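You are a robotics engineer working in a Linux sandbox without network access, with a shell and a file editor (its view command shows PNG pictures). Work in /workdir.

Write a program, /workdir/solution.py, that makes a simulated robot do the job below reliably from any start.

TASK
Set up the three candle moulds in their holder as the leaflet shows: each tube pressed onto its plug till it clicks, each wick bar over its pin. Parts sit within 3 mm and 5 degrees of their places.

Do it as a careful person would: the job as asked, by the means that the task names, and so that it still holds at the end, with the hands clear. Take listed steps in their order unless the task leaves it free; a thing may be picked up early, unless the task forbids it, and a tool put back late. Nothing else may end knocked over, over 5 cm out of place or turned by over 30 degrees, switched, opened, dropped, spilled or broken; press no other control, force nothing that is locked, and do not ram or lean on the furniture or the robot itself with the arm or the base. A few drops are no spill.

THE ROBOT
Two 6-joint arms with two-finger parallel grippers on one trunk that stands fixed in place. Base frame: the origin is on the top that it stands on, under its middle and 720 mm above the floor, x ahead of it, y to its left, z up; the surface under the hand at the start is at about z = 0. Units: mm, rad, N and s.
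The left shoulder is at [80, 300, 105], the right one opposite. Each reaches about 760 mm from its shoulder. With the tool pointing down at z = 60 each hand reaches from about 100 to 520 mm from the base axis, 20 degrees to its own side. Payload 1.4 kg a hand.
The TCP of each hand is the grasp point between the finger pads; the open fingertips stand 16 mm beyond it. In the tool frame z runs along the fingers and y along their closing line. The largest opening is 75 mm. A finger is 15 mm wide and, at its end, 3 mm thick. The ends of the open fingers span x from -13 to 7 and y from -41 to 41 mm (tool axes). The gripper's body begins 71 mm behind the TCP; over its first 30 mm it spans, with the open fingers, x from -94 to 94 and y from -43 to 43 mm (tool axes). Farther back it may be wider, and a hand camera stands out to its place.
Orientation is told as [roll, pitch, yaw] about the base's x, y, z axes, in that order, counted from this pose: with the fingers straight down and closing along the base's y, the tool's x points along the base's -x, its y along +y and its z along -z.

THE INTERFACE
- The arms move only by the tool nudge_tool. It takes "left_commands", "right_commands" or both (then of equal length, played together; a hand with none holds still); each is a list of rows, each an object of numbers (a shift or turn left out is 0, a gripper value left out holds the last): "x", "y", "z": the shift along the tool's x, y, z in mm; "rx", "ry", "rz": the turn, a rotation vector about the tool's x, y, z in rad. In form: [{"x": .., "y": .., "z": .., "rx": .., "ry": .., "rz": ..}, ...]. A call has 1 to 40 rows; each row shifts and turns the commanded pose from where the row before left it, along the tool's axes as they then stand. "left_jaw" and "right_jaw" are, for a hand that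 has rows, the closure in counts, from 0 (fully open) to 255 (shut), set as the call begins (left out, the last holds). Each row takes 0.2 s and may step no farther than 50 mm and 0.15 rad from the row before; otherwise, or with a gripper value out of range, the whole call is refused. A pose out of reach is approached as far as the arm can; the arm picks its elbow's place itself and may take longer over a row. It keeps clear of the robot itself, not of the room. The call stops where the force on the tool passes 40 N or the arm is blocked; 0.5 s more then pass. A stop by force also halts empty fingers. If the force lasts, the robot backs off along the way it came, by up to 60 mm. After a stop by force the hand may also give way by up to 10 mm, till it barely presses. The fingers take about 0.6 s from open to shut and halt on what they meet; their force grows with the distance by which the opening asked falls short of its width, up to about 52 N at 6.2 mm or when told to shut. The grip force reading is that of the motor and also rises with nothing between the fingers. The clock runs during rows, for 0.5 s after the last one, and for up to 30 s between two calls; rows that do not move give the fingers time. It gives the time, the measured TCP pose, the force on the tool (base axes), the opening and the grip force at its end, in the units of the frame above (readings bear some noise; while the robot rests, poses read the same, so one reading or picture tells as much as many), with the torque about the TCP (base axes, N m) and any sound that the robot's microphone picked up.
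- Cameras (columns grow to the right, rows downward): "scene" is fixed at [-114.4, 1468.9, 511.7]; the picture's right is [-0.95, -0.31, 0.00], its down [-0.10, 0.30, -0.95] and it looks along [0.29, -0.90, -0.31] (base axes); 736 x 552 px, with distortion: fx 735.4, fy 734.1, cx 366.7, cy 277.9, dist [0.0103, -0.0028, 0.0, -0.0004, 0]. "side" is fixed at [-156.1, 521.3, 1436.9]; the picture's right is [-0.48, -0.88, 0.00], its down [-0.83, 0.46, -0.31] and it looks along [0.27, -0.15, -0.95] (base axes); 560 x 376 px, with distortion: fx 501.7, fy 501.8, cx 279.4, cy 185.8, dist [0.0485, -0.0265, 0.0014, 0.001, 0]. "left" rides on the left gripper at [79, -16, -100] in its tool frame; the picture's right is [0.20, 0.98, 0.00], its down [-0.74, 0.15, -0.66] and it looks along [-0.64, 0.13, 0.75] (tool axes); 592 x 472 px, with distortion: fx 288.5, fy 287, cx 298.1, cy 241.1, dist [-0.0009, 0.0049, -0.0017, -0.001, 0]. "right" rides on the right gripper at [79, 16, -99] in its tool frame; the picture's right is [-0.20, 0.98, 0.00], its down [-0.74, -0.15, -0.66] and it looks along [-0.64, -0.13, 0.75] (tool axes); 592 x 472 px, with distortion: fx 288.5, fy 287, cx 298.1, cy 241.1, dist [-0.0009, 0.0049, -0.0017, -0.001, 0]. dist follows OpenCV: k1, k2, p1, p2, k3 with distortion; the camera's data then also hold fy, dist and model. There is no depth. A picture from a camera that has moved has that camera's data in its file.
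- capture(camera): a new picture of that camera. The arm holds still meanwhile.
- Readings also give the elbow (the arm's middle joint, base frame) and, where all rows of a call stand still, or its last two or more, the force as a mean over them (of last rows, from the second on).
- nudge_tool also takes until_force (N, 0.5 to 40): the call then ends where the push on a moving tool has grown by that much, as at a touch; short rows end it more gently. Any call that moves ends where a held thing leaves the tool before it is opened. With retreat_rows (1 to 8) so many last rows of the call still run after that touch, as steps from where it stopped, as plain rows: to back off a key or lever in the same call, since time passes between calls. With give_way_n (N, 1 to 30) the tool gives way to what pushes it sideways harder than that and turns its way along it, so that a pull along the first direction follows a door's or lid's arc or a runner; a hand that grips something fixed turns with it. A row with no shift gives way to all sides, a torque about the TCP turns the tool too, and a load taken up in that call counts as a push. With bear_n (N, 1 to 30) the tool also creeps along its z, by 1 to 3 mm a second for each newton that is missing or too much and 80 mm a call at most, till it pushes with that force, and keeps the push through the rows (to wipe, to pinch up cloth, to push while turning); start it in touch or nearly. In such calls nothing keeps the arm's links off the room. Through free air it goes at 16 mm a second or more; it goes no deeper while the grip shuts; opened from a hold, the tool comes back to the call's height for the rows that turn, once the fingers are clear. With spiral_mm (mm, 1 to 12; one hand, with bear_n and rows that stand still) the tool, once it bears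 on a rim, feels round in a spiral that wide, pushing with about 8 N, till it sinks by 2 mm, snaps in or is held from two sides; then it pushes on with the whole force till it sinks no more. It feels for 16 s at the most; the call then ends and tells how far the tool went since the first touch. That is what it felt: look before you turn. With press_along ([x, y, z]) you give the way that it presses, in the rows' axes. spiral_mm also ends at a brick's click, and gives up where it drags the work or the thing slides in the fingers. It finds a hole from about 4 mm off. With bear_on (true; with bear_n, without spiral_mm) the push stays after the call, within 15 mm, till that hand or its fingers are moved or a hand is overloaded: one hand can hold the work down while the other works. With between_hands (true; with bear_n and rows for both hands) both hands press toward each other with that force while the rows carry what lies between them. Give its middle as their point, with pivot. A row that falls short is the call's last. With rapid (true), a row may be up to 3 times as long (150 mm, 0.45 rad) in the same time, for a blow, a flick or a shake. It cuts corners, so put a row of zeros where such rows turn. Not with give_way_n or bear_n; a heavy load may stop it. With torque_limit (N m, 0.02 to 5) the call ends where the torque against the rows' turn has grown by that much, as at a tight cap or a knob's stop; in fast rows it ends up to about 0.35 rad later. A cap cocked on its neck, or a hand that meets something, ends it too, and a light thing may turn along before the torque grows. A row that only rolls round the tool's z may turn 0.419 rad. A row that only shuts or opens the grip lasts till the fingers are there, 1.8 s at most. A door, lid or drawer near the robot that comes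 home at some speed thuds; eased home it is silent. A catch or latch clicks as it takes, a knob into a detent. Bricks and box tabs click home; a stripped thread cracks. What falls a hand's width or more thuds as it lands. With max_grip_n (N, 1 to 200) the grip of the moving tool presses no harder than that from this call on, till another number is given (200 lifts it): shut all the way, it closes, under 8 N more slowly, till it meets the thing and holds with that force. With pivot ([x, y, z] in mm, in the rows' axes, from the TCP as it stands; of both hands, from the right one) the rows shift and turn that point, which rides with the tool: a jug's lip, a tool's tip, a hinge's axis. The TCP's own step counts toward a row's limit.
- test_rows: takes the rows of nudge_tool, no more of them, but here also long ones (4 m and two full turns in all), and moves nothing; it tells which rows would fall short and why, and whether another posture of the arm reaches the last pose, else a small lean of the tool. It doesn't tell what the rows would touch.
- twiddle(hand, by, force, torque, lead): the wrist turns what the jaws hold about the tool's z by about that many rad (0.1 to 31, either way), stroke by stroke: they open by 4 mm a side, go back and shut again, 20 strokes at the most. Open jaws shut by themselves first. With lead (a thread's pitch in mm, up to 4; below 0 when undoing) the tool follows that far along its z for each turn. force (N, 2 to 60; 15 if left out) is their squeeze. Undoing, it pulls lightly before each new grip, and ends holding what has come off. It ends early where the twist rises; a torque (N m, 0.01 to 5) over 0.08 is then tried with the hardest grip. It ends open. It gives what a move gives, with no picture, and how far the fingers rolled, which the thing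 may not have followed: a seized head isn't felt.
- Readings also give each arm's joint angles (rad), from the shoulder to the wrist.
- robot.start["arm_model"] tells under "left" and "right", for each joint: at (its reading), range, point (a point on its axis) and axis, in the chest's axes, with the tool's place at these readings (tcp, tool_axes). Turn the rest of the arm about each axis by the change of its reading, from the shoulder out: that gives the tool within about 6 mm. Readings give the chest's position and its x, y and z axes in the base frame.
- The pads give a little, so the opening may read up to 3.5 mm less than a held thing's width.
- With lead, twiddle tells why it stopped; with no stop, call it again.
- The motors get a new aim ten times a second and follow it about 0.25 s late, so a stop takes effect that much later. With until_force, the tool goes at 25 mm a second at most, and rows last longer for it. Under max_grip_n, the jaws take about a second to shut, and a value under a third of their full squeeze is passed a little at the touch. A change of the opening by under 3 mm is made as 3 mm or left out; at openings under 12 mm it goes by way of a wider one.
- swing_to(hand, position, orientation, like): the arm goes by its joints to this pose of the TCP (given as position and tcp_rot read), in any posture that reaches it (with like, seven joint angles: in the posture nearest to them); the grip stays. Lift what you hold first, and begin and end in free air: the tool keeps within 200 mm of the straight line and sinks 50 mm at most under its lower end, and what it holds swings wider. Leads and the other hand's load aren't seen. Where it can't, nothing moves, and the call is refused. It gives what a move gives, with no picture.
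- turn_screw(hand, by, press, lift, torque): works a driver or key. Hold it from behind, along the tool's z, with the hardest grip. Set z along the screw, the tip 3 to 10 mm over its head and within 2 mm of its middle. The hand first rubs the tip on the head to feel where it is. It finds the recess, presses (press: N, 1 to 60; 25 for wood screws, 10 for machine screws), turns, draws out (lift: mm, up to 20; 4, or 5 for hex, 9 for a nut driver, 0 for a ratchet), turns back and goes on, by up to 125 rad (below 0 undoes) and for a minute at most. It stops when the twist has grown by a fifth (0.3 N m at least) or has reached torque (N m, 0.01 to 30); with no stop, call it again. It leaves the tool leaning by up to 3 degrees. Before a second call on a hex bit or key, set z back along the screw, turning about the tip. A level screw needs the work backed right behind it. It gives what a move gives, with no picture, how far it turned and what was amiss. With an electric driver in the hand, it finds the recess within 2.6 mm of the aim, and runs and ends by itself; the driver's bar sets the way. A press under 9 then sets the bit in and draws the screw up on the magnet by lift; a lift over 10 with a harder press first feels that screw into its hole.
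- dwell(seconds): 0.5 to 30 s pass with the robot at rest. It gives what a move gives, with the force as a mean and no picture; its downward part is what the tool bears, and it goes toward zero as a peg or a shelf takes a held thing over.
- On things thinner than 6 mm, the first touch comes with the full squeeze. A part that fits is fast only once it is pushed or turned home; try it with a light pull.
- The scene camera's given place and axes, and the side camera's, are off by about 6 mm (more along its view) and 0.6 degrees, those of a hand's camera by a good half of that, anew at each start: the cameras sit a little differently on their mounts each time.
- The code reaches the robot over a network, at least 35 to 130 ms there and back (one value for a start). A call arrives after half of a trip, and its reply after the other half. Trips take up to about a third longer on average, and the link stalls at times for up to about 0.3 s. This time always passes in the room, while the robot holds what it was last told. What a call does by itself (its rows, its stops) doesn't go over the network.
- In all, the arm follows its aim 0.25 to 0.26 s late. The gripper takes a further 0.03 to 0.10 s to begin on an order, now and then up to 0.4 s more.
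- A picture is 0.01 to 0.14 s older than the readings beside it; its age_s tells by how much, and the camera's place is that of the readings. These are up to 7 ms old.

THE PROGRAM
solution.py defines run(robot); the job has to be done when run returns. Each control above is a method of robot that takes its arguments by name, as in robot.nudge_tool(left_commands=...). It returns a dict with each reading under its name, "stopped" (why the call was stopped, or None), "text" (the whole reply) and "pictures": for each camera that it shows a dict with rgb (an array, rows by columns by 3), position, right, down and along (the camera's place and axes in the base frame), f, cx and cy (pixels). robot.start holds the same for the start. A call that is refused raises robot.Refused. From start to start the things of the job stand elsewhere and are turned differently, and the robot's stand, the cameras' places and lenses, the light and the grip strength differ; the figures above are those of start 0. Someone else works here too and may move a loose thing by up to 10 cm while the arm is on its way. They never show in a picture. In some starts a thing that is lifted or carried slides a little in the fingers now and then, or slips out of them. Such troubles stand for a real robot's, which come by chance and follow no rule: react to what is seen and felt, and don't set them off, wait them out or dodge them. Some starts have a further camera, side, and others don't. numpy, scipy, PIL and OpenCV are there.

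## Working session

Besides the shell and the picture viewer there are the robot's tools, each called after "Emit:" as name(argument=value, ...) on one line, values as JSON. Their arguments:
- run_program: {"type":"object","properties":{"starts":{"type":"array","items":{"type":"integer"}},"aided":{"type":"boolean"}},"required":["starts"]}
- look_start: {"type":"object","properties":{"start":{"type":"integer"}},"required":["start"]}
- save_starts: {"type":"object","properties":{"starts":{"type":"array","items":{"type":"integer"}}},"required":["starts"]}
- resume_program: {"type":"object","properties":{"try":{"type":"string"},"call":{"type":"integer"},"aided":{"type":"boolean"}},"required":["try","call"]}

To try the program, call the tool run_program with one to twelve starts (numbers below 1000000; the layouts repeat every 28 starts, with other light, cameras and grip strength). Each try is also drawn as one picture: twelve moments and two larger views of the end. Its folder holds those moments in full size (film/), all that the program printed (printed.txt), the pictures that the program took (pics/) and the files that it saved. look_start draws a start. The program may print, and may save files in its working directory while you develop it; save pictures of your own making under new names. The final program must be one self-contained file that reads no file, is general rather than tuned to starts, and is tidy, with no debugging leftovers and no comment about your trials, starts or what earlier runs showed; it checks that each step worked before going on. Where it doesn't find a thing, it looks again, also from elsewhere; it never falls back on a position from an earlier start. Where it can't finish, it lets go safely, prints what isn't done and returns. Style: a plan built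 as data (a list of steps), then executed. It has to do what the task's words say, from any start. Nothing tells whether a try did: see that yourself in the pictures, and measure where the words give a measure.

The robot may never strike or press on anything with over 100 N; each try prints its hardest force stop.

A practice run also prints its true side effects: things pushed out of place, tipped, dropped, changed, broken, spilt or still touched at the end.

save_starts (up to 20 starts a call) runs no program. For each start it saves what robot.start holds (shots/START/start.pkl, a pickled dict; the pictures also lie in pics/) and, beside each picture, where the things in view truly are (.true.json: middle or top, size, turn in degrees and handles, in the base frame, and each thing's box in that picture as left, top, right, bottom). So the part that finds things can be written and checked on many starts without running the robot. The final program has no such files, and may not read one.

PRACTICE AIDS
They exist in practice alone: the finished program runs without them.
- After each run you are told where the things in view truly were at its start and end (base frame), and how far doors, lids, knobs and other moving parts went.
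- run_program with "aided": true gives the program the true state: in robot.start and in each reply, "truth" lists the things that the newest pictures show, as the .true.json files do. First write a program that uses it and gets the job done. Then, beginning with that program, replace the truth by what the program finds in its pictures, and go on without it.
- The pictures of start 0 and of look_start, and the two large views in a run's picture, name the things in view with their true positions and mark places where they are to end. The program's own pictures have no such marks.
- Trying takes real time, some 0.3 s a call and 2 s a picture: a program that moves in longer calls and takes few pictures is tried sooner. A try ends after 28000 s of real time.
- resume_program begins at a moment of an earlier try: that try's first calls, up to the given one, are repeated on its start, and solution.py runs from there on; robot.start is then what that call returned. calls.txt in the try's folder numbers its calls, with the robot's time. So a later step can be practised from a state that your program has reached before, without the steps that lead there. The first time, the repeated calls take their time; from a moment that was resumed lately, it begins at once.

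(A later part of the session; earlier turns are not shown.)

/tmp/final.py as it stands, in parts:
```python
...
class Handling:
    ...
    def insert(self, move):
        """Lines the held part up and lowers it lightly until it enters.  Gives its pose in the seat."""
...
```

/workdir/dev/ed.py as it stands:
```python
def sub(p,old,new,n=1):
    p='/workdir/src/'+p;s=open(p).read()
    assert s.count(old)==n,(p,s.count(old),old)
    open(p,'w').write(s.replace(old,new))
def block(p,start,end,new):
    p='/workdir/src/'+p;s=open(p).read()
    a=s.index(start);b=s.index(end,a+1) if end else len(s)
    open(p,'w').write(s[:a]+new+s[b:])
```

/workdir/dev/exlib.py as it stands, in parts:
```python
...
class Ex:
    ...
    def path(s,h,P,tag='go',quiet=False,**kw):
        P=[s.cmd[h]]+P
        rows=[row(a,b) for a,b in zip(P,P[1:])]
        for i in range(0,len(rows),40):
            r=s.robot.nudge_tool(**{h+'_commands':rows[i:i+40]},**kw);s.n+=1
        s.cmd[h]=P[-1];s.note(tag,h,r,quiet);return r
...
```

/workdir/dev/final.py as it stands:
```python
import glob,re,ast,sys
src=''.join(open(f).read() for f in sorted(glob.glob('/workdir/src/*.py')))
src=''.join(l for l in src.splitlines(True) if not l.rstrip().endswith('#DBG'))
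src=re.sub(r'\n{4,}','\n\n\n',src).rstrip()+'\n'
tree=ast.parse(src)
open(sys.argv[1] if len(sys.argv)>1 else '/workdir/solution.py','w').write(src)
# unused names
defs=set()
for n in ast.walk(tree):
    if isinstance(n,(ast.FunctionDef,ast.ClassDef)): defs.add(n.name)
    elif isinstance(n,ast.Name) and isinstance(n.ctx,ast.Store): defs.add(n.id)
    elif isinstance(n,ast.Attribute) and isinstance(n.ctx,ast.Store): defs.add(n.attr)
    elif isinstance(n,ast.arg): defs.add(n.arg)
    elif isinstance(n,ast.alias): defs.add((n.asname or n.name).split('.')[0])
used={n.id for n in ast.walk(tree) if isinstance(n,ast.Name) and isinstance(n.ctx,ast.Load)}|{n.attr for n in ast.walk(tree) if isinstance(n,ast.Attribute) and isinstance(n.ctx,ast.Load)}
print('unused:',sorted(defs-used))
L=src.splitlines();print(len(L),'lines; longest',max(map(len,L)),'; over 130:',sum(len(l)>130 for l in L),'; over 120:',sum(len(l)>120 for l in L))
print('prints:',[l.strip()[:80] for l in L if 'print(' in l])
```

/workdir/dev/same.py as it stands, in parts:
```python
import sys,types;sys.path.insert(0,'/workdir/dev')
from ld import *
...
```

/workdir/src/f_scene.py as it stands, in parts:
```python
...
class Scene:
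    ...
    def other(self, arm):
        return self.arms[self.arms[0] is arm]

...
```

```bash
cd /workdir; grep -h look_at runs/037*/dbg.txt | awk '{print $(NF-1), $NF}' | sort -n | head -12 | tr '\n' ';'; echo; grep -h look_at runs/037*/dbg.txt | wc -l; f=runs/037_start103/dbg.txt; for k in "cannot be put" "is not seen"; do n=$(grep -n "$k" $f | cut -d: -f1); sed -n "$((n-8)),$((n+7))p" $f | cut -c1-160; echo ...; done; cp -r src bak/src_l; python3 dev/final.py; awk 'length>120' solution.py; grep -n -i "dbg\|pickle\|open(\|truth" solution.py
```

```text
0.86 0.38;0.92 0.6;1.23 0.74;1.3 0.86;1.32 0.47;1.38 0.75;1.47 0.46;1.5 0.41;1.63 0.4;1.67 0.33;1.69 0.32;1.7 0.44;
64
    look_at slim tube 1.67 0.33
    inspect slim tube [('slim tube', 0.98), ('slim tube', 0.4)] [0.48 2.47] True False
331 move slim tube left w 36.0 hold [-2.    0.   28.46] 30 from [329.08  54.56  65.  ] to [361.75 178.4   92.  ] True (23, 23)
    see slim tube 1.0 11.9 [-0.07 -1.32 -0.62  0.1   0.15 -0.  ]
    see slim tube 0.93 9.7 [-0.72 -0.39  0.43  0.14  0.24 -0.  ]
    opening 34.9 grip 50.1
    held slim tube 0.25 -1.2 [ 0.83 -0.12 -0.49  0.08 -0.04 -0.04]
    held slid 0.88 4.5 [ 8.34 -0.07 12.68  0.25 -0.47 -0.15]
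341 Trouble in the step "press the slim tube onto its plug": the slim tube cannot be put down as it is held
    held slim tube 0.97 5.7 [ 0.23  0.03 -0.13  0.2  -0.24 -0.11]
    held slim tube 0.84 8.5 [-0.13  0.07  0.18  0.09 -0.02 -0.05]
    look_at slim tube 1.47 0.46
    inspect slim tube [('slim tube', 1.0)] [ 1.01 -0.83] True True
354 move slim tube left w 36.0 hold [-2.46  0.   28.15] 38 from [ 161.76 -101.36   65.  ] to [361.75 178.4   92.  ] True (30, 30)
    see slim tube 0.98 18.0 [ 0.68 -0.24  0.24  0.28  0.19 -0.  ]
    see slim tube 0.91 14.5 [ 1.64  0.44  0.21  0.06  0.13 -0.  ]
...
   missing ['middle bar']
441 Trouble in the step "lay the middle bar over its pin": not found: middle bar
   missing ['middle bar', 'short bar']
   missing ['short bar']
    look_at middle bar 2.07 0.51
    inspect middle bar [('middle bar', 0.89), ('short bar', 0.76)] [-1.82  1.8 ] True True
452 move middle bar right w 14.0 hold [-6.43  0.   22.66] 40 from [478.99 150.35   0.  ] to [302.15 117.81 123.  ] True (20, 20)
    see middle bar 0.16 -5.4 [ 2.98 -1.73  0.48  0.01 -0.   -9.08]
458 Trouble in the step "lay the middle bar over its pin": the middle bar is not seen where it should be
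    look_at middle bar 2.25 0.13
    inspect middle bar [('middle bar', 0.93), ('short bar', 0.78)] [-0.08 -0.74] True True
461 move middle bar right w 14.0 hold [-5.    0.   23.66] 30 from [493.23  70.92   0.  ] to [302.15 117.81 123.  ] True (19, 19)
    see middle bar 0.87 8.2 [-0.85  1.82 -2.66 -0.3  -0.33  0.16]
    see middle bar 0.93 10.4 [-1.54  1.83  1.45 -0.08  0.02  0.32]
    opening 13.1 grip 49.5
    held middle bar 0.97 10.2 [-0.59 -0.18  0.84 -0.28 -0.77 -0.16]
...
unused: ['_', 'run']
2215 lines; longest 121 ; over 130: 0 ; over 120: 1
prints: ['print(f\'Trouble in the step "{step.aim}": {trouble}\')', "print('Not done:', '; '.join(step.aim for step in plan[:-1] or plan))", "print('The three moulds are set up.')"]
        return [other for other in self.parts if not other.is_seated and other.colour in {part.colour for part in parts}]
```

```bash
cd /workdir; cat > /tmp/e.py <<'E'
import sys;sys.path.insert(0,'/workdir/dev')
from ed import *
sub('f_scene.py','''        return [other for other in self.parts if not other.is_seated and other.colour in {part.colour for part in parts}]
''','''        colours = {part.colour for part in parts}
        return [other for other in self.parts if other.colour in colours and not other.is_seated]
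''')
E
python3 /tmp/e.py; cp src/*.py bak/src_l/; python3 dev/final.py; grep -n -i "dbg\|pickle\|open(\|truth" solution.py; grep -n "#" solution.py | grep -v "\-\-\-\-" | cut -c1-150; md5sum solution.py
```

```text
unused: ['_', 'run']
2216 lines; longest 120 ; over 130: 0 ; over 120: 0
prints: ['print(f\'Trouble in the step "{step.aim}": {trouble}\')', "print('Not done:', '; '.join(step.aim for step in plan[:-1] or plan))", "print('The three moulds are set up.')"]
173:STIFFNESS = np.array([80., 80., 80., 10., 10., 10.])  # N m per rad
174:FRICTION = np.array([.25, .65, .55, .55, .4, .5]) * DEG  # by how much a joint trails its aim
175:MASSES = [(1, (0, 0, 132), 1.4), (2, (130, 0, 50), 1.), (4, (0, 0, 0), .5), (5, (-40, 0, -105), .9)]  # link, place, kg
294:TABLE, RED, WOOD, GREY, GLINT = range(5)  # the colours that are told apart; GLINT is a thin bright line
559:CONTRASTS = np.array([[1, 1, 1], [6, -6, 0], [0, 4.5, -4.5]]).T / 3  # brightness and two differences of colour
896:LEVERS = np.array([450., 450., 400., 260., 220., 130.])  # about how far the hand moves for a radian of each joint
897:SAG = np.array([0, .06, .085, .3, .65, .35]) * DEG  # how far a joint bends for each N m
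903:STANCE = np.array([0, 0, 1.5, 0, -.5 * DEG, 0])  # the arms' usual offset from their readings
1101:        self.trees = [[end[None]] for end in ends]  # a tree lists the stops from its root to each node
1690:Stop = namedtuple('Stop', 'pose lift is_seat')  # a place for a part, and how far it comes down onto it
1691:Stance = namedtuple('Stance', 'pose askew opening')  # the part's pose, turned to suit a hold, and how the jaws meet it
1860:# Where to try a part that does not go in: in the middle at first, then on a widening spiral.
1862:# A tilt that goes round, under which a disc centres itself in a hole.
1872:        self.last_stand = {}  # for each part, the arm that last let go of it, and its posture afterwards
eed81d8258b775bb71c7737d3f540102  solution.pygrep: warning: stray \ before -
grep: warning: stray \ before -
grep: warning: stray \ before -
```

Emit:
run_program(starts=[110,111,112,113,114,116,117,118,119,120,121,122])

```text
start 110: the program ran to its end; ended at 820 s after 389 calls; force stops 0; side effects: none; picture: runs/038_start110/film.png
truly, at the start (base frame, mm): slim mould plug middle [461.0, 103.0, 84.0], turned 131.0 degrees; short wick bar middle [487.0, -8.0, 9.0], turned -29.0 degrees; middle mould plug middle [686.0, 6.0, 69.0], turned 138.0 degrees; middle wick bar middle [458.0, -119.0, 9.0], turned 169.0 degrees; stout mould plug middle [255.0, -160.0, 54.0], turned 148.0 degrees; long wick bar middle [149.0, -163.0, 9.0], turned 122.0 degrees; slim mould tube middle [94.0, 120.0, 18.0], turned -10.0 degrees; middle mould tube middle [-110.0, 84.0, 23.0], turned -120.0 degrees; stout mould tube middle [136.0, 45.0, 27.0], turned 180.0 degrees; leaflet middle [589.0, -309.0, 133.0], turned -177.0 degrees
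truly, at the end (base frame, mm): slim mould plug middle [381.0, -29.0, 98.0], turned 118.0 degrees; short wick bar middle [381.0, -30.0, 160.0], turned 0.0 degrees; middle mould plug middle [294.0, -31.0, 83.0], turned 162.0 degrees; middle wick bar middle [294.0, -30.0, 130.0], turned -179.0 degrees; stout mould plug middle [205.0, -31.0, 68.0], turned 154.0 degrees; long wick bar middle [204.0, -31.0, 100.0], turned 0.0 degrees; slim mould tube middle [381.0, -29.0, 92.0], turned -120.0 degrees; middle mould tube middle [294.0, -31.0, 77.0], turned -120.0 degrees; stout mould tube middle [205.0, -31.0, 62.0], turned -120.0 degrees; leaflet middle [589.0, -309.0, 133.0], turned -177.0 degrees
The three moulds are set up.

start 111: the program ran to its end; ended at 843 s after 394 calls; force stops 0; side effects: none; picture: runs/038_start111/film.png
truly, at the start (base frame, mm): slim mould plug middle [259.0, 9.0, 84.0], turned 111.0 degrees; short wick bar middle [385.0, -315.0, 9.0], turned 119.0 degrees; middle mould plug middle [169.0, -142.0, 69.0], turned 81.0 degrees; middle wick bar middle [379.0, -71.0, 9.0], turned 169.0 degrees; stout mould plug middle [198.0, 150.0, 54.0], turned -84.0 degrees; long wick bar middle [106.0, -447.0, 9.0], turned -177.0 degrees; slim mould tube middle [413.0, -425.0, 18.0], turned -166.0 degrees; middle mould tube middle [307.0, -581.0, 23.0], turned 172.0 degrees; stout mould tube middle [242.0, -435.0, 28.0], turned -80.0 degrees; leaflet middle [576.0, 30.0, 133.0], turned -80.0 degrees
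truly, at the end (base frame, mm): slim mould plug middle [281.0, -170.0, 98.0], turned 93.0 degrees; short wick bar middle [281.0, -170.0, 160.0], turned -90.0 degrees; middle mould plug middle [279.0, -254.0, 83.0], turned 36.0 degrees; middle wick bar middle [280.0, -255.0, 130.0], turned 91.0 degrees; stout mould plug middle [280.0, -345.0, 68.0], turned 156.0 degrees; long wick bar middle [279.0, -346.0, 100.0], turned 90.0 degrees; slim mould tube middle [281.0, -170.0, 92.0], turned 59.0 degrees; middle mould tube middle [279.0, -254.0, 77.0], turned -180.0 degrees; stout mould tube middle [280.0, -345.0, 62.0], turned 149.0 degrees; flower block middle [225.0, 835.0, 9.0], turned -90.0 degrees
The three moulds are set up.

start 112: the program ran to its end; ended at 860 s after 391 calls; force stops 0; side effects: none; picture: runs/038_start112/film.png
truly, at the start (base frame, mm): slim mould plug middle [138.0, 511.0, 84.0], turned -177.0 degrees; short wick bar middle [174.0, 145.0, 9.0], turned -10.0 degrees; middle mould plug middle [278.0, 545.0, 69.0], turned -50.0 degrees; middle wick bar middle [200.0, 301.0, 9.0], turned -161.0 degrees; stout mould plug middle [304.0, 676.0, 54.0], turned 160.0 degrees; long wick bar middle [438.0, 82.0, 9.0], turned 37.0 degrees; slim mould tube middle [203.0, 59.0, 18.0], turned 148.0 degrees; middle mould tube middle [420.0, 286.0, 23.0], turned -69.0 degrees; stout mould tube middle [402.0, -235.0, 27.0], turned -11.0 degrees; leaflet middle [615.0, 466.0, 133.0], turned -85.0 degrees
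truly, at the end (base frame, mm): slim mould plug middle [328.0, 280.0, 98.0], turned 92.0 degrees; short wick bar middle [326.0, 280.0, 160.0], turned 90.0 degrees; middle mould plug middle [329.0, 195.0, 83.0], turned -155.0 degrees; middle wick bar middle [329.0, 195.0, 130.0], turned 90.0 degrees; stout mould plug middle [329.0, 106.0, 68.0], turned -20.0 degrees; long wick bar middle [328.0, 106.0, 100.0], turned -90.0 degrees; slim mould tube middle [328.0, 280.0, 92.0], turned 27.0 degrees; middle mould tube middle [329.0, 195.0, 77.0], turned 121.0 degrees; stout mould tube middle [329.0, 106.0, 62.0], turned -180.0 degrees
The three moulds are set up.

start 113: the program ran to its end; ended at 995 s after 459 calls; force stops 0; side effects: none; picture: runs/038_start113/film.png
truly, at the start (base frame, mm): slim mould plug middle [408.0, 297.0, 84.0], turned 94.0 degrees; short wick bar middle [18.0, -122.0, 9.0], turned -105.0 degrees; middle mould plug middle [591.0, 427.0, 69.0], turned -46.0 degrees; middle wick bar middle [255.0, 300.0, 9.0], turned -121.0 degrees; stout mould plug middle [422.0, -31.0, 54.0], turned -170.0 degrees; long wick bar middle [565.0, 199.0, 9.0], turned -5.0 degrees; slim mould tube middle [341.0, -164.0, 18.0], turned 156.0 degrees; middle mould tube middle [173.0, -80.0, 23.0], turned 40.0 degrees; stout mould tube middle [232.0, 149.0, 27.0], turned -152.0 degrees; leaflet middle [742.0, 40.0, 133.0], turned -129.0 degrees
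truly, at the end (base frame, mm): slim mould plug middle [431.0, 176.0, 98.0], turned 47.0 degrees; short wick bar middle [430.0, 177.0, 160.0], turned 44.0 degrees; middle mould plug middle [371.0, 117.0, 83.0], turned 176.0 degrees; middle wick bar middle [371.0, 117.0, 130.0], turned 46.0 degrees; stout mould plug middle [307.0, 53.0, 68.0], turned -153.0 degrees; long wick bar middle [307.0, 54.0, 100.0], turned -135.0 degrees; slim mould tube middle [431.0, 176.0, 92.0], turned 31.0 degrees; middle mould tube middle [371.0, 117.0, 77.0], turned -89.0 degrees; stout mould tube middle [307.0, 53.0, 62.0], turned -165.0 degrees
Trouble in the step "put the middle plug into its pocket": the middle plug does not sit as it should
The three moulds are set up.

start 114: the program ran to its end; ended at 853 s after 396 calls; force stops 0; side effects: none; picture: runs/038_start114/film.png
truly, at the start (base frame, mm): slim mould plug middle [261.0, 201.0, 84.0], turned 6.0 degrees; short wick bar middle [358.0, -44.0, 9.0], turned -113.0 degrees; middle mould plug middle [493.0, 277.0, 69.0], turned 31.0 degrees; middle wick bar middle [553.0, 525.0, 9.0], turned -178.0 degrees; stout mould plug middle [666.0, 435.0, 54.0], turned -156.0 degrees; long wick bar middle [357.0, 301.0, 9.0], turned 99.0 degrees; slim mould tube middle [102.0, 128.0, 18.0], turned -125.0 degrees; middle mould tube middle [-80.0, -126.0, 23.0], turned 10.0 degrees; stout mould tube middle [105.0, -53.0, 27.0], turned -1.0 degrees
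truly, at the end (base frame, mm): slim mould plug middle [360.0, 177.0, 98.0], turned -74.0 degrees; short wick bar middle [359.0, 178.0, 160.0], turned -135.0 degrees; middle mould plug middle [300.0, 118.0, 83.0], turned -78.0 degrees; middle wick bar middle [300.0, 118.0, 130.0], turned 45.0 degrees; stout mould plug middle [236.0, 53.0, 68.0], turned -172.0 degrees; long wick bar middle [236.0, 54.0, 100.0], turned 45.0 degrees; slim mould tube middle [360.0, 177.0, 92.0], turned 165.0 degrees; middle mould tube middle [300.0, 118.0, 77.0], turned 30.0 degrees; stout mould tube middle [236.0, 53.0, 62.0], turned -46.0 degrees
The three moulds are set up.

start 116: the program ran to its end; ended at 852 s after 388 calls; force stops 0; side effects: none; picture: runs/038_start116/film.png
truly, at the start (base frame, mm): slim mould plug middle [522.0, 232.0, 84.0], turned -51.0 degrees; short wick bar middle [85.0, 123.0, 9.0], turned -15.0 degrees; middle mould plug middle [692.0, 373.0, 69.0], turned 131.0 degrees; middle wick bar middle [142.0, 199.0, 9.0], turned 67.0 degrees; stout mould plug middle [605.0, 326.0, 54.0], turned 175.0 degrees; long wick bar middle [267.0, 235.0, 9.0], turned -161.0 degrees; slim mould tube middle [399.0, 119.0, 18.0], turned -138.0 degrees; middle mould tube middle [292.0, -6.0, 23.0], turned 150.0 degrees; stout mould tube middle [188.0, -89.0, 27.0], turned -7.0 degrees; leaflet middle [703.0, 111.0, 133.0], turned -126.0 degrees
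truly, at the end (base frame, mm): slim mould plug middle [432.0, 247.0, 98.0], turned 17.0 degrees; short wick bar middle [432.0, 247.0, 160.0], turned 46.0 degrees; middle mould plug middle [371.0, 186.0, 83.0], turned 40.0 degrees; middle wick bar middle [372.0, 187.0, 130.0], turned -135.0 degrees; stout mould plug middle [308.0, 124.0, 68.0], turned -140.0 degrees; long wick bar middle [307.0, 123.0, 100.0], turned -135.0 degrees; slim mould tube middle [432.0, 247.0, 92.0], turned 34.0 degrees; middle mould tube middle [371.0, 186.0, 77.0], turned -89.0 degrees; stout mould tube middle [308.0, 124.0, 62.0], turned 14.0 degrees
The three moulds are set up.

start 117: the program ran to its end; ended at 1073 s after 476 calls; force stops 0; side effects: none; picture: runs/038_start117/film.png
truly, at the start (base frame, mm): slim mould plug middle [595.0, 169.0, 84.0], turned 71.0 degrees; short wick bar middle [107.0, -109.0, 9.0], turned -155.0 degrees; middle mould plug middle [701.0, 258.0, 69.0], turned -24.0 degrees; middle wick bar middle [445.0, 473.0, 9.0], turned -122.0 degrees; stout mould plug middle [336.0, 253.0, 54.0], turned -159.0 degrees; long wick bar middle [393.0, 23.0, 9.0], turned -13.0 degrees; slim mould tube middle [185.0, 27.0, 18.0], turned 2.0 degrees; middle mould tube middle [222.0, -118.0, 23.0], turned -160.0 degrees; stout mould tube middle [322.0, -62.0, 27.0], turned -43.0 degrees; leaflet middle [672.0, -8.0, 133.0], turned -141.0 degrees
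truly, at the end (base frame, mm): slim mould plug middle [467.0, 213.0, 98.0], turned -13.0 degrees; short wick bar middle [467.0, 213.0, 160.0], turned 45.0 degrees; middle mould plug middle [406.0, 152.0, 83.0], turned -127.0 degrees; middle wick bar middle [406.0, 153.0, 130.0], turned -134.0 degrees; stout mould plug middle [342.0, 89.0, 68.0], turned 127.0 degrees; long wick bar middle [342.0, 89.0, 100.0], turned 45.0 degrees; slim mould tube middle [467.0, 213.0, 92.0], turned 165.0 degrees; middle mould tube middle [406.0, 152.0, 77.0], turned -123.0 degrees; stout mould tube middle [342.0, 89.0, 62.0], turned 24.0 degrees
Trouble in the step "press the middle tube onto its plug": the middle tube has slipped out of the fingers
The three moulds are set up.

start 118: the program ran to its end; ended at 860 s after 395 calls; force stops 0; side effects: none; picture: runs/038_start118/film.png
truly, at the start (base frame, mm): slim mould plug middle [234.0, 207.0, 84.0], turned 12.0 degrees; short wick bar middle [351.0, -494.0, 9.0], turned -108.0 degrees; middle mould plug middle [183.0, 123.0, 69.0], turned -69.0 degrees; middle wick bar middle [178.0, -427.0, 9.0], turned -70.0 degrees; stout mould plug middle [412.0, -123.0, 54.0], turned -124.0 degrees; long wick bar middle [271.0, -21.0, 9.0], turned -73.0 degrees; slim mould tube middle [415.0, -297.0, 18.0], turned 58.0 degrees; middle mould tube middle [189.0, -269.0, 23.0], turned -118.0 degrees; stout mould tube middle [222.0, -654.0, 27.0], turned -106.0 degrees; leaflet middle [593.0, -114.0, 133.0], turned -91.0 degrees
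truly, at the end (base frame, mm): slim mould plug middle [280.0, -170.0, 98.0], turned -70.0 degrees; short wick bar middle [280.0, -171.0, 160.0], turned -91.0 degrees; middle mould plug middle [280.0, -254.0, 83.0], turned -131.0 degrees; middle wick bar middle [280.0, -255.0, 130.0], turned -91.0 degrees; stout mould plug middle [280.0, -346.0, 68.0], turned -25.0 degrees; long wick bar middle [280.0, -347.0, 100.0], turned 90.0 degrees; slim mould tube middle [280.0, -170.0, 92.0], turned -165.0 degrees; middle mould tube middle [280.0, -254.0, 77.0], turned 92.0 degrees; stout mould tube middle [280.0, -346.0, 62.0], turned 46.0 degrees
Trouble in the step "press the stout tube onto its plug": the stout tube is not seen where it should be
The three moulds are set up.

start 119: the program ran to its end; ended at 856 s after 412 calls; force stops 0; side effects: none; picture: runs/038_start119/film.png
truly, at the start (base frame, mm): slim mould plug middle [503.0, 221.0, 84.0], turned 140.0 degrees; short wick bar middle [68.0, 92.0, 9.0], turned -124.0 degrees; middle mould plug middle [251.0, 362.0, 69.0], turned -16.0 degrees; middle wick bar middle [389.0, 88.0, 9.0], turned -97.0 degrees; stout mould plug middle [537.0, 295.0, 54.0], turned 136.0 degrees; long wick bar middle [421.0, 160.0, 9.0], turned 165.0 degrees; slim mould tube middle [125.0, 203.0, 18.0], turned 63.0 degrees; middle mould tube middle [75.0, -98.0, 23.0], turned -3.0 degrees; stout mould tube middle [226.0, 5.0, 28.0], turned -62.0 degrees; leaflet middle [587.0, 41.0, 133.0], turned -136.0 degrees
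truly, at the end (base frame, mm): slim mould plug middle [325.0, 213.0, 98.0], turned 67.0 degrees; short wick bar middle [325.0, 213.0, 160.0], turned -135.0 degrees; middle mould plug middle [265.0, 152.0, 83.0], turned -1.0 degrees; middle wick bar middle [264.0, 152.0, 130.0], turned -135.0 degrees; stout mould plug middle [202.0, 90.0, 68.0], turned 11.0 degrees; long wick bar middle [202.0, 89.0, 100.0], turned -134.0 degrees; slim mould tube middle [325.0, 213.0, 92.0], turned 153.0 degrees; middle mould tube middle [265.0, 152.0, 77.0], turned -45.0 degrees; stout mould tube middle [202.0, 90.0, 62.0], turned -45.0 degrees
The three moulds are set up.

start 120: the simulator could not run this start; take another

start 121: the program ran to its end; ended at 1050 s after 469 calls; force stops 0; side effects: none; picture: runs/038_start121/film.png
truly, at the start (base frame, mm): slim mould plug middle [510.0, 301.0, 84.0], turned -17.0 degrees; short wick bar middle [555.0, 111.0, 9.0], turned 164.0 degrees; middle mould plug middle [770.0, 410.0, 69.0], turned -9.0 degrees; middle wick bar middle [391.0, 54.0, 9.0], turned 40.0 degrees; stout mould plug middle [368.0, 299.0, 54.0], turned 151.0 degrees; long wick bar middle [265.0, 166.0, 9.0], turned -78.0 degrees; slim mould tube middle [155.0, 110.0, 18.0], turned -89.0 degrees; middle mould tube middle [465.0, 59.0, 23.0], turned -132.0 degrees; stout mould tube middle [143.0, -165.0, 27.0], turned -41.0 degrees; leaflet middle [671.0, -48.0, 133.0], turned -138.0 degrees
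truly, at the end (base frame, mm): slim mould plug middle [432.0, 177.0, 98.0], turned -65.0 degrees; short wick bar middle [431.0, 177.0, 160.0], turned -135.0 degrees; middle mould plug middle [370.0, 117.0, 83.0], turned -98.0 degrees; middle wick bar middle [370.0, 117.0, 130.0], turned 45.0 degrees; stout mould plug middle [307.0, 52.0, 68.0], turned 33.0 degrees; long wick bar middle [307.0, 52.0, 100.0], turned 45.0 degrees; slim mould tube middle [432.0, 177.0, 92.0], turned 47.0 degrees; middle mould tube middle [370.0, 117.0, 77.0], turned 29.0 degrees; stout mould tube middle [307.0, 52.0, 62.0], turned 134.0 degrees
The three moulds are set up.

start 122: the program ran to its end; ended at 792 s after 375 calls; force stops 0; side effects: none; picture: runs/038_start122/film.png
truly, at the start (base frame, mm): slim mould plug middle [239.0, 341.0, 84.0], turned -170.0 degrees; short wick bar middle [291.0, 2.0, 9.0], turned -61.0 degrees; middle mould plug middle [285.0, 574.0, 69.0], turned 113.0 degrees; middle wick bar middle [465.0, 241.0, 9.0], turned -33.0 degrees; stout mould plug middle [292.0, 459.0, 54.0], turned -174.0 degrees; long wick bar middle [152.0, 415.0, 9.0], turned 120.0 degrees; slim mould tube middle [460.0, 39.0, 18.0], turned -138.0 degrees; middle mould tube middle [196.0, 159.0, 23.0], turned -165.0 degrees; stout mould tube middle [199.0, -190.0, 27.0], turned 129.0 degrees
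truly, at the end (base frame, mm): slim mould plug middle [329.0, 280.0, 98.0], turned 172.0 degrees; short wick bar middle [328.0, 280.0, 160.0], turned 90.0 degrees; middle mould plug middle [329.0, 195.0, 83.0], turned 24.0 degrees; middle wick bar middle [329.0, 194.0, 130.0], turned -90.0 degrees; stout mould plug middle [329.0, 104.0, 68.0], turned 52.0 degrees; long wick bar middle [330.0, 104.0, 100.0], turned -90.0 degrees; slim mould tube middle [329.0, 280.0, 92.0], turned -179.0 degrees; middle mould tube middle [329.0, 195.0, 77.0], turned 119.0 degrees; stout mould tube middle [329.0, 104.0, 62.0], turned 61.0 degrees
The three moulds are set up.
```

View /workdir/runs/038_start113/film.png

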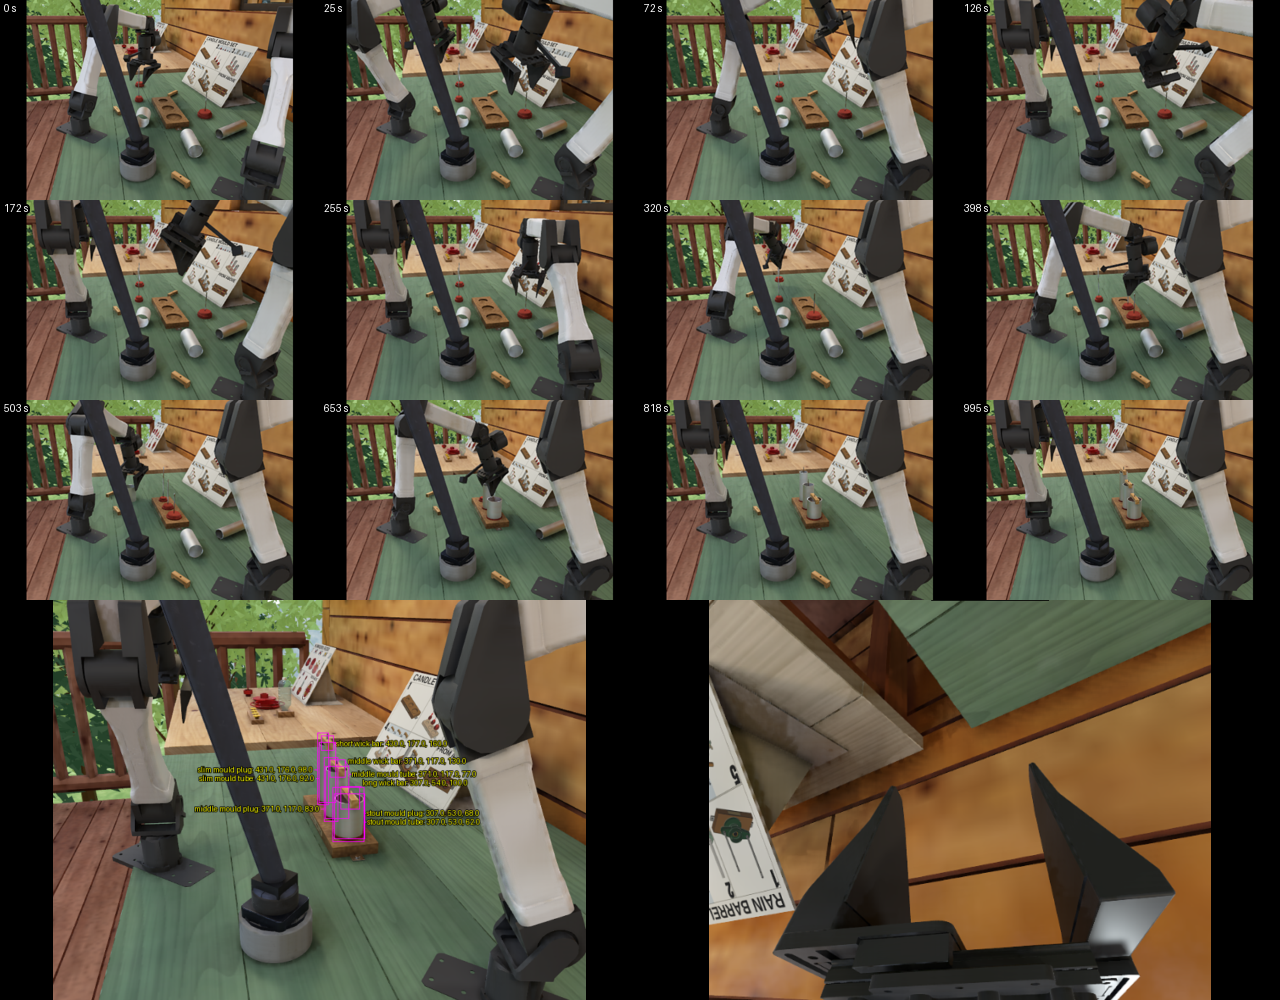

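Emit:
run_program(starts=[123,124,125,126,127,128,129,130,131,132,133,134])

```text
start 123: the program ran to its end; ended at 928 s after 431 calls; force stops 0; side effects: none; picture: runs/039_start123/film.png
truly, at the start (base frame, mm): slim mould plug middle [558.0, 224.0, 84.0], turned -38.0 degrees; short wick bar middle [102.0, -109.0, 9.0], turned 75.0 degrees; middle mould plug middle [581.0, 484.0, 69.0], turned -102.0 degrees; middle wick bar middle [292.0, 164.0, 9.0], turned -67.0 degrees; stout mould plug middle [678.0, 335.0, 54.0], turned 130.0 degrees; long wick bar middle [445.0, 386.0, 9.0], turned 167.0 degrees; slim mould tube middle [268.0, -164.0, 18.0], turned 139.0 degrees; middle mould tube middle [86.0, 113.0, 23.0], turned -142.0 degrees; stout mould tube middle [384.0, -35.0, 27.0], turned 135.0 degrees; leaflet middle [745.0, 26.0, 133.0], turned -138.0 degrees
truly, at the end (base frame, mm): slim mould plug middle [431.0, 177.0, 98.0], turned -97.0 degrees; short wick bar middle [430.0, 177.0, 160.0], turned -134.0 degrees; middle mould plug middle [371.0, 116.0, 83.0], turned 161.0 degrees; middle wick bar middle [372.0, 117.0, 130.0], turned -136.0 degrees; stout mould plug middle [307.0, 54.0, 68.0], turned -85.0 degrees; long wick bar middle [307.0, 53.0, 100.0], turned -135.0 degrees; slim mould tube middle [431.0, 177.0, 92.0], turned -104.0 degrees; middle mould tube middle [371.0, 116.0, 77.0], turned 105.0 degrees; stout mould tube middle [307.0, 54.0, 62.0], turned -124.0 degrees
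Trouble in the step "put the stout plug into its pocket": the stout plug is not seen in the hand
The three moulds are set up.

start 124: the program ran to its end; ended at 910 s after 440 calls; force stops 0; side effects: none; picture: runs/039_start124/film.png
truly, at the start (base frame, mm): slim mould plug middle [694.0, 491.0, 84.0], turned 4.0 degrees; short wick bar middle [516.0, 128.0, 9.0], turned -160.0 degrees; middle mould plug middle [485.0, 480.0, 69.0], turned 4.0 degrees; middle wick bar middle [447.0, 317.0, 9.0], turned 163.0 degrees; stout mould plug middle [572.0, 238.0, 54.0], turned -89.0 degrees; long wick bar middle [442.0, 27.0, 9.0], turned 126.0 degrees; slim mould tube middle [382.0, -229.0, 18.0], turned 141.0 degrees; middle mould tube middle [276.0, -27.0, 23.0], turned 153.0 degrees; stout mould tube middle [128.0, 85.0, 27.0], turned -135.0 degrees; leaflet middle [621.0, -15.0, 133.0], turned -137.0 degrees
truly, at the end (base frame, mm): slim mould plug middle [430.0, 176.0, 98.0], turned -42.0 degrees; short wick bar middle [429.0, 177.0, 160.0], turned -135.0 degrees; middle mould plug middle [371.0, 116.0, 83.0], turned -72.0 degrees; middle wick bar middle [371.0, 115.0, 130.0], turned -135.0 degrees; stout mould plug middle [307.0, 53.0, 68.0], turned 168.0 degrees; long wick bar middle [307.0, 53.0, 100.0], turned -135.0 degrees; slim mould tube middle [430.0, 176.0, 92.0], turned 0.0 degrees; middle mould tube middle [371.0, 116.0, 77.0], turned -52.0 degrees; stout mould tube middle [307.0, 53.0, 62.0], turned 136.0 degrees
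Trouble in the step "press the slim tube onto its plug": the slim tube has slipped out of the fingers
The three moulds are set up.

start 125: the program ran to its end; ended at 954 s after 422 calls; force stops 0; side effects: none; picture: runs/039_start125/film.png
truly, at the start (base frame, mm): slim mould plug middle [394.0, 313.0, 84.0], turned -40.0 degrees; short wick bar middle [133.0, -118.0, 9.0], turned 171.0 degrees; middle mould plug middle [529.0, 458.0, 69.0], turned -59.0 degrees; middle wick bar middle [566.0, 345.0, 9.0], turned -173.0 degrees; stout mould plug middle [393.0, 435.0, 54.0], turned -72.0 degrees; long wick bar middle [620.0, 279.0, 9.0], turned -134.0 degrees; slim mould tube middle [276.0, -152.0, 18.0], turned -147.0 degrees; middle mould tube middle [403.0, 29.0, 23.0], turned 29.0 degrees; stout mould tube middle [328.0, 256.0, 27.0], turned 75.0 degrees; leaflet middle [633.0, -25.0, 133.0], turned -145.0 degrees
truly, at the end (base frame, mm): slim mould plug middle [430.0, 177.0, 98.0], turned -99.0 degrees; short wick bar middle [430.0, 178.0, 160.0], turned -135.0 degrees; middle mould plug middle [371.0, 118.0, 83.0], turned -153.0 degrees; middle wick bar middle [370.0, 118.0, 130.0], turned 45.0 degrees; stout mould plug middle [307.0, 53.0, 68.0], turned -25.0 degrees; long wick bar middle [308.0, 53.0, 100.0], turned -134.0 degrees; slim mould tube middle [430.0, 177.0, 92.0], turned -1.0 degrees; middle mould tube middle [371.0, 118.0, 77.0], turned 60.0 degrees; stout mould tube middle [307.0, 53.0, 62.0], turned 75.0 degrees
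The three moulds are set up.

start 126: the program ran to its end; ended at 738 s after 358 calls; force stops 0; side effects: none; picture: runs/039_start126/film.png
truly, at the start (base frame, mm): slim mould plug middle [139.0, -77.0, 84.0], turned 128.0 degrees; short wick bar middle [119.0, -142.0, 9.0], turned -174.0 degrees; middle mould plug middle [240.0, 82.0, 69.0], turned -127.0 degrees; middle wick bar middle [314.0, -29.0, 9.0], turned -51.0 degrees; stout mould plug middle [417.0, -181.0, 54.0], turned 104.0 degrees; long wick bar middle [387.0, -269.0, 9.0], turned -25.0 degrees; slim mould tube middle [229.0, -583.0, 18.0], turned -77.0 degrees; middle mould tube middle [357.0, -604.0, 23.0], turned 85.0 degrees; stout mould tube middle [155.0, -447.0, 27.0], turned -120.0 degrees; leaflet middle [591.0, -28.0, 133.0], turned -89.0 degrees
truly, at the end (base frame, mm): slim mould plug middle [279.0, -169.0, 98.0], turned 107.0 degrees; short wick bar middle [279.0, -169.0, 160.0], turned -90.0 degrees; middle mould plug middle [281.0, -255.0, 83.0], turned 135.0 degrees; middle wick bar middle [280.0, -255.0, 130.0], turned -90.0 degrees; stout mould plug middle [280.0, -345.0, 68.0], turned -162.0 degrees; long wick bar middle [280.0, -345.0, 100.0], turned 90.0 degrees; slim mould tube middle [279.0, -169.0, 92.0], turned 75.0 degrees; middle mould tube middle [281.0, -255.0, 77.0], turned -75.0 degrees; stout mould tube middle [280.0, -345.0, 62.0], turned 45.0 degrees; flower block middle [225.0, 835.0, 9.0], turned -90.0 degrees
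The three moulds are set up.

start 127: the program ran to its end; ended at 872 s after 417 calls; force stops 0; side effects: none; picture: runs/039_start127/film.png
truly, at the start (base frame, mm): slim mould plug middle [258.0, 153.0, 84.0], turned -86.0 degrees; short wick bar middle [380.0, -108.0, 9.0], turned 140.0 degrees; middle mould plug middle [707.0, 483.0, 69.0], turned -69.0 degrees; middle wick bar middle [268.0, 343.0, 9.0], turned -10.0 degrees; stout mould plug middle [570.0, 276.0, 54.0], turned 58.0 degrees; long wick bar middle [392.0, -20.0, 9.0], turned -92.0 degrees; slim mould tube middle [136.0, 16.0, 18.0], turned -123.0 degrees; middle mould tube middle [64.0, -113.0, 23.0], turned -23.0 degrees; stout mould tube middle [267.0, -180.0, 27.0], turned 114.0 degrees; leaflet middle [746.0, 50.0, 133.0], turned -128.0 degrees
truly, at the end (base frame, mm): slim mould plug middle [430.0, 177.0, 98.0], turned -169.0 degrees; short wick bar middle [430.0, 177.0, 160.0], turned -135.0 degrees; middle mould plug middle [370.0, 117.0, 83.0], turned -118.0 degrees; middle wick bar middle [370.0, 117.0, 130.0], turned -135.0 degrees; stout mould plug middle [307.0, 53.0, 68.0], turned -52.0 degrees; long wick bar middle [307.0, 54.0, 100.0], turned -136.0 degrees; slim mould tube middle [430.0, 177.0, 92.0], turned 150.0 degrees; middle mould tube middle [370.0, 117.0, 77.0], turned -75.0 degrees; stout mould tube middle [307.0, 53.0, 62.0], turned 26.0 degrees
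The three moulds are set up.

start 128: the program ran to its end; ended at 845 s after 395 calls; force stops 0; side effects: none; picture: runs/039_start128/film.png
truly, at the start (base frame, mm): slim mould plug middle [452.0, 561.0, 84.0], turned 15.0 degrees; short wick bar middle [376.0, 55.0, 9.0], turned -65.0 degrees; middle mould plug middle [542.0, 305.0, 69.0], turned 44.0 degrees; middle wick bar middle [646.0, 315.0, 9.0], turned 70.0 degrees; stout mould plug middle [600.0, 419.0, 54.0], turned 74.0 degrees; long wick bar middle [338.0, 475.0, 9.0], turned 105.0 degrees; slim mould tube middle [141.0, 161.0, 18.0], turned 70.0 degrees; middle mould tube middle [173.0, -78.0, 23.0], turned -82.0 degrees; stout mould tube middle [316.0, 275.0, 27.0], turned -68.0 degrees; leaflet middle [639.0, 49.0, 133.0], turned -131.0 degrees
truly, at the end (base frame, mm): slim mould plug middle [430.0, 248.0, 98.0], turned 64.0 degrees; short wick bar middle [430.0, 249.0, 160.0], turned -135.0 degrees; middle mould plug middle [371.0, 187.0, 83.0], turned 89.0 degrees; middle wick bar middle [371.0, 188.0, 130.0], turned 46.0 degrees; stout mould plug middle [308.0, 123.0, 68.0], turned -3.0 degrees; long wick bar middle [308.0, 123.0, 100.0], turned 45.0 degrees; slim mould tube middle [430.0, 248.0, 92.0], turned -149.0 degrees; middle mould tube middle [371.0, 187.0, 77.0], turned 30.0 degrees; stout mould tube middle [308.0, 123.0, 62.0], turned -150.0 degrees; leaflet middle [-164.0, -756.0, 133.0], turned -135.0 degrees
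Trouble in the step "press the middle tube onto its plug": the middle tube has slipped out of the fingers
The three moulds are set up.

start 129: the program ran to its end; ended at 784 s after 391 calls; force stops 0; side effects: none; picture: runs/039_start129/film.png
truly, at the start (base frame, mm): slim mould plug middle [391.0, -230.0, 84.0], turned 75.0 degrees; short wick bar middle [204.0, -136.0, 9.0], turned -105.0 degrees; middle mould plug middle [160.0, -6.0, 69.0], turned 134.0 degrees; middle wick bar middle [127.0, -175.0, 9.0], turned -83.0 degrees; stout mould plug middle [294.0, 101.0, 54.0], turned 9.0 degrees; long wick bar middle [432.0, -353.0, 9.0], turned 18.0 degrees; slim mould tube middle [314.0, -662.0, 18.0], turned -81.0 degrees; middle mould tube middle [312.0, -430.0, 23.0], turned -93.0 degrees; stout mould tube middle [193.0, -438.0, 27.0], turned -178.0 degrees; leaflet middle [555.0, -40.0, 133.0], turned -85.0 degrees
truly, at the end (base frame, mm): slim mould plug middle [279.0, -171.0, 98.0], turned 56.0 degrees; short wick bar middle [279.0, -171.0, 160.0], turned -90.0 degrees; middle mould plug middle [279.0, -255.0, 83.0], turned 64.0 degrees; middle wick bar middle [279.0, -255.0, 130.0], turned -90.0 degrees; stout mould plug middle [279.0, -346.0, 68.0], turned -71.0 degrees; long wick bar middle [279.0, -345.0, 100.0], turned -90.0 degrees; slim mould tube middle [279.0, -171.0, 92.0], turned 61.0 degrees; middle mould tube middle [279.0, -255.0, 77.0], turned 146.0 degrees; stout mould tube middle [279.0, -346.0, 62.0], turned 135.0 degrees
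The three moulds are set up.

start 130: the program ran to its end; ended at 972 s after 445 calls; force stops 0; side effects: none; picture: runs/039_start130/film.png
truly, at the start (base frame, mm): slim mould plug middle [589.0, 21.0, 84.0], turned -69.0 degrees; short wick bar middle [293.0, 189.0, 9.0], turned 15.0 degrees; middle mould plug middle [780.0, 195.0, 69.0], turned -3.0 degrees; middle wick bar middle [527.0, 92.0, 9.0], turned -29.0 degrees; stout mould plug middle [746.0, -38.0, 54.0], turned -124.0 degrees; long wick bar middle [526.0, 222.0, 9.0], turned 169.0 degrees; slim mould tube middle [207.0, -205.0, 18.0], turned 91.0 degrees; middle mould tube middle [391.0, -96.0, 23.0], turned 2.0 degrees; stout mould tube middle [227.0, -56.0, 27.0], turned 15.0 degrees; leaflet middle [632.0, -250.0, 133.0], turned -180.0 degrees
truly, at the end (base frame, mm): slim mould plug middle [431.0, 20.0, 98.0], turned -127.0 degrees; short wick bar middle [431.0, 19.0, 160.0], turned 0.0 degrees; middle mould plug middle [346.0, 20.0, 83.0], turned 48.0 degrees; middle wick bar middle [345.0, 20.0, 130.0], turned 0.0 degrees; stout mould plug middle [254.0, 19.0, 68.0], turned -161.0 degrees; long wick bar middle [253.0, 19.0, 100.0], turned 180.0 degrees; slim mould tube middle [431.0, 20.0, 92.0], turned 135.0 degrees; middle mould tube middle [346.0, 20.0, 77.0], turned 15.0 degrees; stout mould tube middle [254.0, 19.0, 62.0], turned -120.0 degrees; leaflet middle [632.0, -250.0, 133.0], turned -180.0 degrees
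Trouble in the step "lay the long bar over its pin": the long bar is not seen where it should be
The three moulds are set up.

start 131: the program ran to its end; ended at 828 s after 388 calls; force stops 0; side effects: none; picture: runs/039_start131/film.png
truly, at the start (base frame, mm): slim mould plug middle [577.0, 505.0, 84.0], turned -123.0 degrees; short wick bar middle [389.0, -118.0, 9.0], turned -105.0 degrees; middle mould plug middle [508.0, 365.0, 69.0], turned -91.0 degrees; middle wick bar middle [480.0, 147.0, 9.0], turned 56.0 degrees; stout mould plug middle [336.0, 317.0, 54.0], turned -88.0 degrees; long wick bar middle [227.0, 258.0, 9.0], turned -46.0 degrees; slim mould tube middle [328.0, 53.0, 65.0], turned 112.0 degrees; middle mould tube middle [348.0, -24.0, 23.0], turned -126.0 degrees; stout mould tube middle [0.0, -130.0, 27.0], turned -166.0 degrees; leaflet middle [651.0, 43.0, 133.0], turned -128.0 degrees
truly, at the end (base frame, mm): slim mould plug middle [360.0, 176.0, 98.0], turned 148.0 degrees; short wick bar middle [359.0, 176.0, 160.0], turned -134.0 degrees; middle mould plug middle [299.0, 117.0, 83.0], turned -170.0 degrees; middle wick bar middle [299.0, 117.0, 130.0], turned 45.0 degrees; stout mould plug middle [236.0, 54.0, 68.0], turned 122.0 degrees; long wick bar middle [236.0, 54.0, 100.0], turned 45.0 degrees; slim mould tube middle [360.0, 176.0, 92.0], turned 157.0 degrees; middle mould tube middle [299.0, 117.0, 77.0], turned -60.0 degrees; stout mould tube middle [236.0, 54.0, 62.0], turned -30.0 degrees
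The three moulds are set up.

start 132: the program ran to its end; ended at 899 s after 412 calls; force stops 0; side effects: none; picture: runs/039_start132/film.png
truly, at the start (base frame, mm): slim mould plug middle [577.0, 179.0, 84.0], turned 92.0 degrees; short wick bar middle [255.0, 196.0, 9.0], turned 78.0 degrees; middle mould plug middle [636.0, 390.0, 69.0], turned 145.0 degrees; middle wick bar middle [303.0, 366.0, 9.0], turned 41.0 degrees; stout mould plug middle [589.0, 315.0, 54.0], turned -122.0 degrees; long wick bar middle [412.0, 23.0, 9.0], turned -84.0 degrees; slim mould tube middle [333.0, -65.0, 18.0], turned -137.0 degrees; middle mould tube middle [187.0, -7.0, 23.0], turned 105.0 degrees; stout mould tube middle [337.0, -208.0, 27.0], turned -150.0 degrees; leaflet middle [670.0, 37.0, 133.0], turned -136.0 degrees
truly, at the end (base frame, mm): slim mould plug middle [431.0, 176.0, 98.0], turned 135.0 degrees; short wick bar middle [431.0, 176.0, 160.0], turned -134.0 degrees; middle mould plug middle [370.0, 117.0, 83.0], turned 25.0 degrees; middle wick bar middle [370.0, 116.0, 130.0], turned 45.0 degrees; stout mould plug middle [307.0, 52.0, 68.0], turned 123.0 degrees; long wick bar middle [307.0, 53.0, 100.0], turned -135.0 degrees; slim mould tube middle [431.0, 176.0, 92.0], turned -105.0 degrees; middle mould tube middle [370.0, 117.0, 77.0], turned 34.0 degrees; stout mould tube middle [307.0, 52.0, 62.0], turned 154.0 degrees
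The three moulds are set up.

start 133: the program ran to its end; ended at 903 s after 412 calls; force stops 0; side effects: none; picture: runs/039_start133/film.png
truly, at the start (base frame, mm): slim mould plug middle [267.0, 374.0, 84.0], turned -91.0 degrees; short wick bar middle [343.0, -45.0, 9.0], turned 91.0 degrees; middle mould plug middle [465.0, 285.0, 69.0], turned -46.0 degrees; middle wick bar middle [231.0, 195.0, 9.0], turned 121.0 degrees; stout mould plug middle [622.0, 377.0, 54.0], turned 138.0 degrees; long wick bar middle [457.0, 126.0, 9.0], turned -95.0 degrees; slim mould tube middle [247.0, -179.0, 18.0], turned -78.0 degrees; middle mould tube middle [299.0, -115.0, 23.0], turned -44.0 degrees; stout mould tube middle [110.0, -37.0, 27.0], turned 155.0 degrees; leaflet middle [606.0, -13.0, 133.0], turned -139.0 degrees
truly, at the end (base frame, mm): slim mould plug middle [360.0, 178.0, 98.0], turned -168.0 degrees; short wick bar middle [360.0, 178.0, 160.0], turned 45.0 degrees; middle mould plug middle [300.0, 117.0, 83.0], turned -161.0 degrees; middle wick bar middle [299.0, 117.0, 130.0], turned 45.0 degrees; stout mould plug middle [236.0, 53.0, 68.0], turned 19.0 degrees; long wick bar middle [236.0, 53.0, 100.0], turned -135.0 degrees; slim mould tube middle [360.0, 178.0, 92.0], turned -60.0 degrees; middle mould tube middle [300.0, 117.0, 77.0], turned 104.0 degrees; stout mould tube middle [236.0, 53.0, 62.0], turned -120.0 degrees
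Trouble in the step "lay the long bar over its pin": the long bar does not sit as it should
The three moulds are set up.

start 134: the program ran to its end; ended at 1013 s after 473 calls; force stops 0; side effects: none; picture: runs/039_start134/film.png
truly, at the start (base frame, mm): slim mould plug middle [623.0, 441.0, 84.0], turned -58.0 degrees; short wick bar middle [419.0, 278.0, 9.0], turned -157.0 degrees; middle mould plug middle [557.0, 127.0, 69.0], turned -40.0 degrees; middle wick bar middle [137.0, 133.0, 9.0], turned -81.0 degrees; stout mould plug middle [544.0, 286.0, 54.0], turned -127.0 degrees; long wick bar middle [160.0, -5.0, 9.0], turned 10.0 degrees; slim mould tube middle [334.0, -77.0, 18.0], turned 23.0 degrees; middle mould tube middle [318.0, -204.0, 23.0], turned -116.0 degrees; stout mould tube middle [276.0, 309.0, 27.0], turned -46.0 degrees; leaflet middle [653.0, -32.0, 133.0], turned -123.0 degrees
truly, at the end (base frame, mm): slim mould plug middle [432.0, 178.0, 98.0], turned -136.0 degrees; short wick bar middle [433.0, 177.0, 160.0], turned -135.0 degrees; middle mould plug middle [370.0, 117.0, 83.0], turned -119.0 degrees; middle wick bar middle [371.0, 116.0, 130.0], turned -135.0 degrees; stout mould plug middle [307.0, 54.0, 68.0], turned 123.0 degrees; long wick bar middle [306.0, 54.0, 100.0], turned 45.0 degrees; slim mould tube middle [432.0, 178.0, 92.0], turned -82.0 degrees; middle mould tube middle [370.0, 117.0, 77.0], turned 74.0 degrees; stout mould tube middle [307.0, 54.0, 62.0], turned 176.0 degrees
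Trouble in the step "press the stout tube onto its plug": the stout tube has slipped out of the fingers
Trouble in the step "press the stout tube onto its plug": the stout tube has slipped out of the fingers
Trouble in the step "press the slim tube onto its plug": the slim tube has slipped out of the fingers
Trouble in the step "lay the short bar over its pin": the short bar is not seen where it should be
The three moulds are set up.
```

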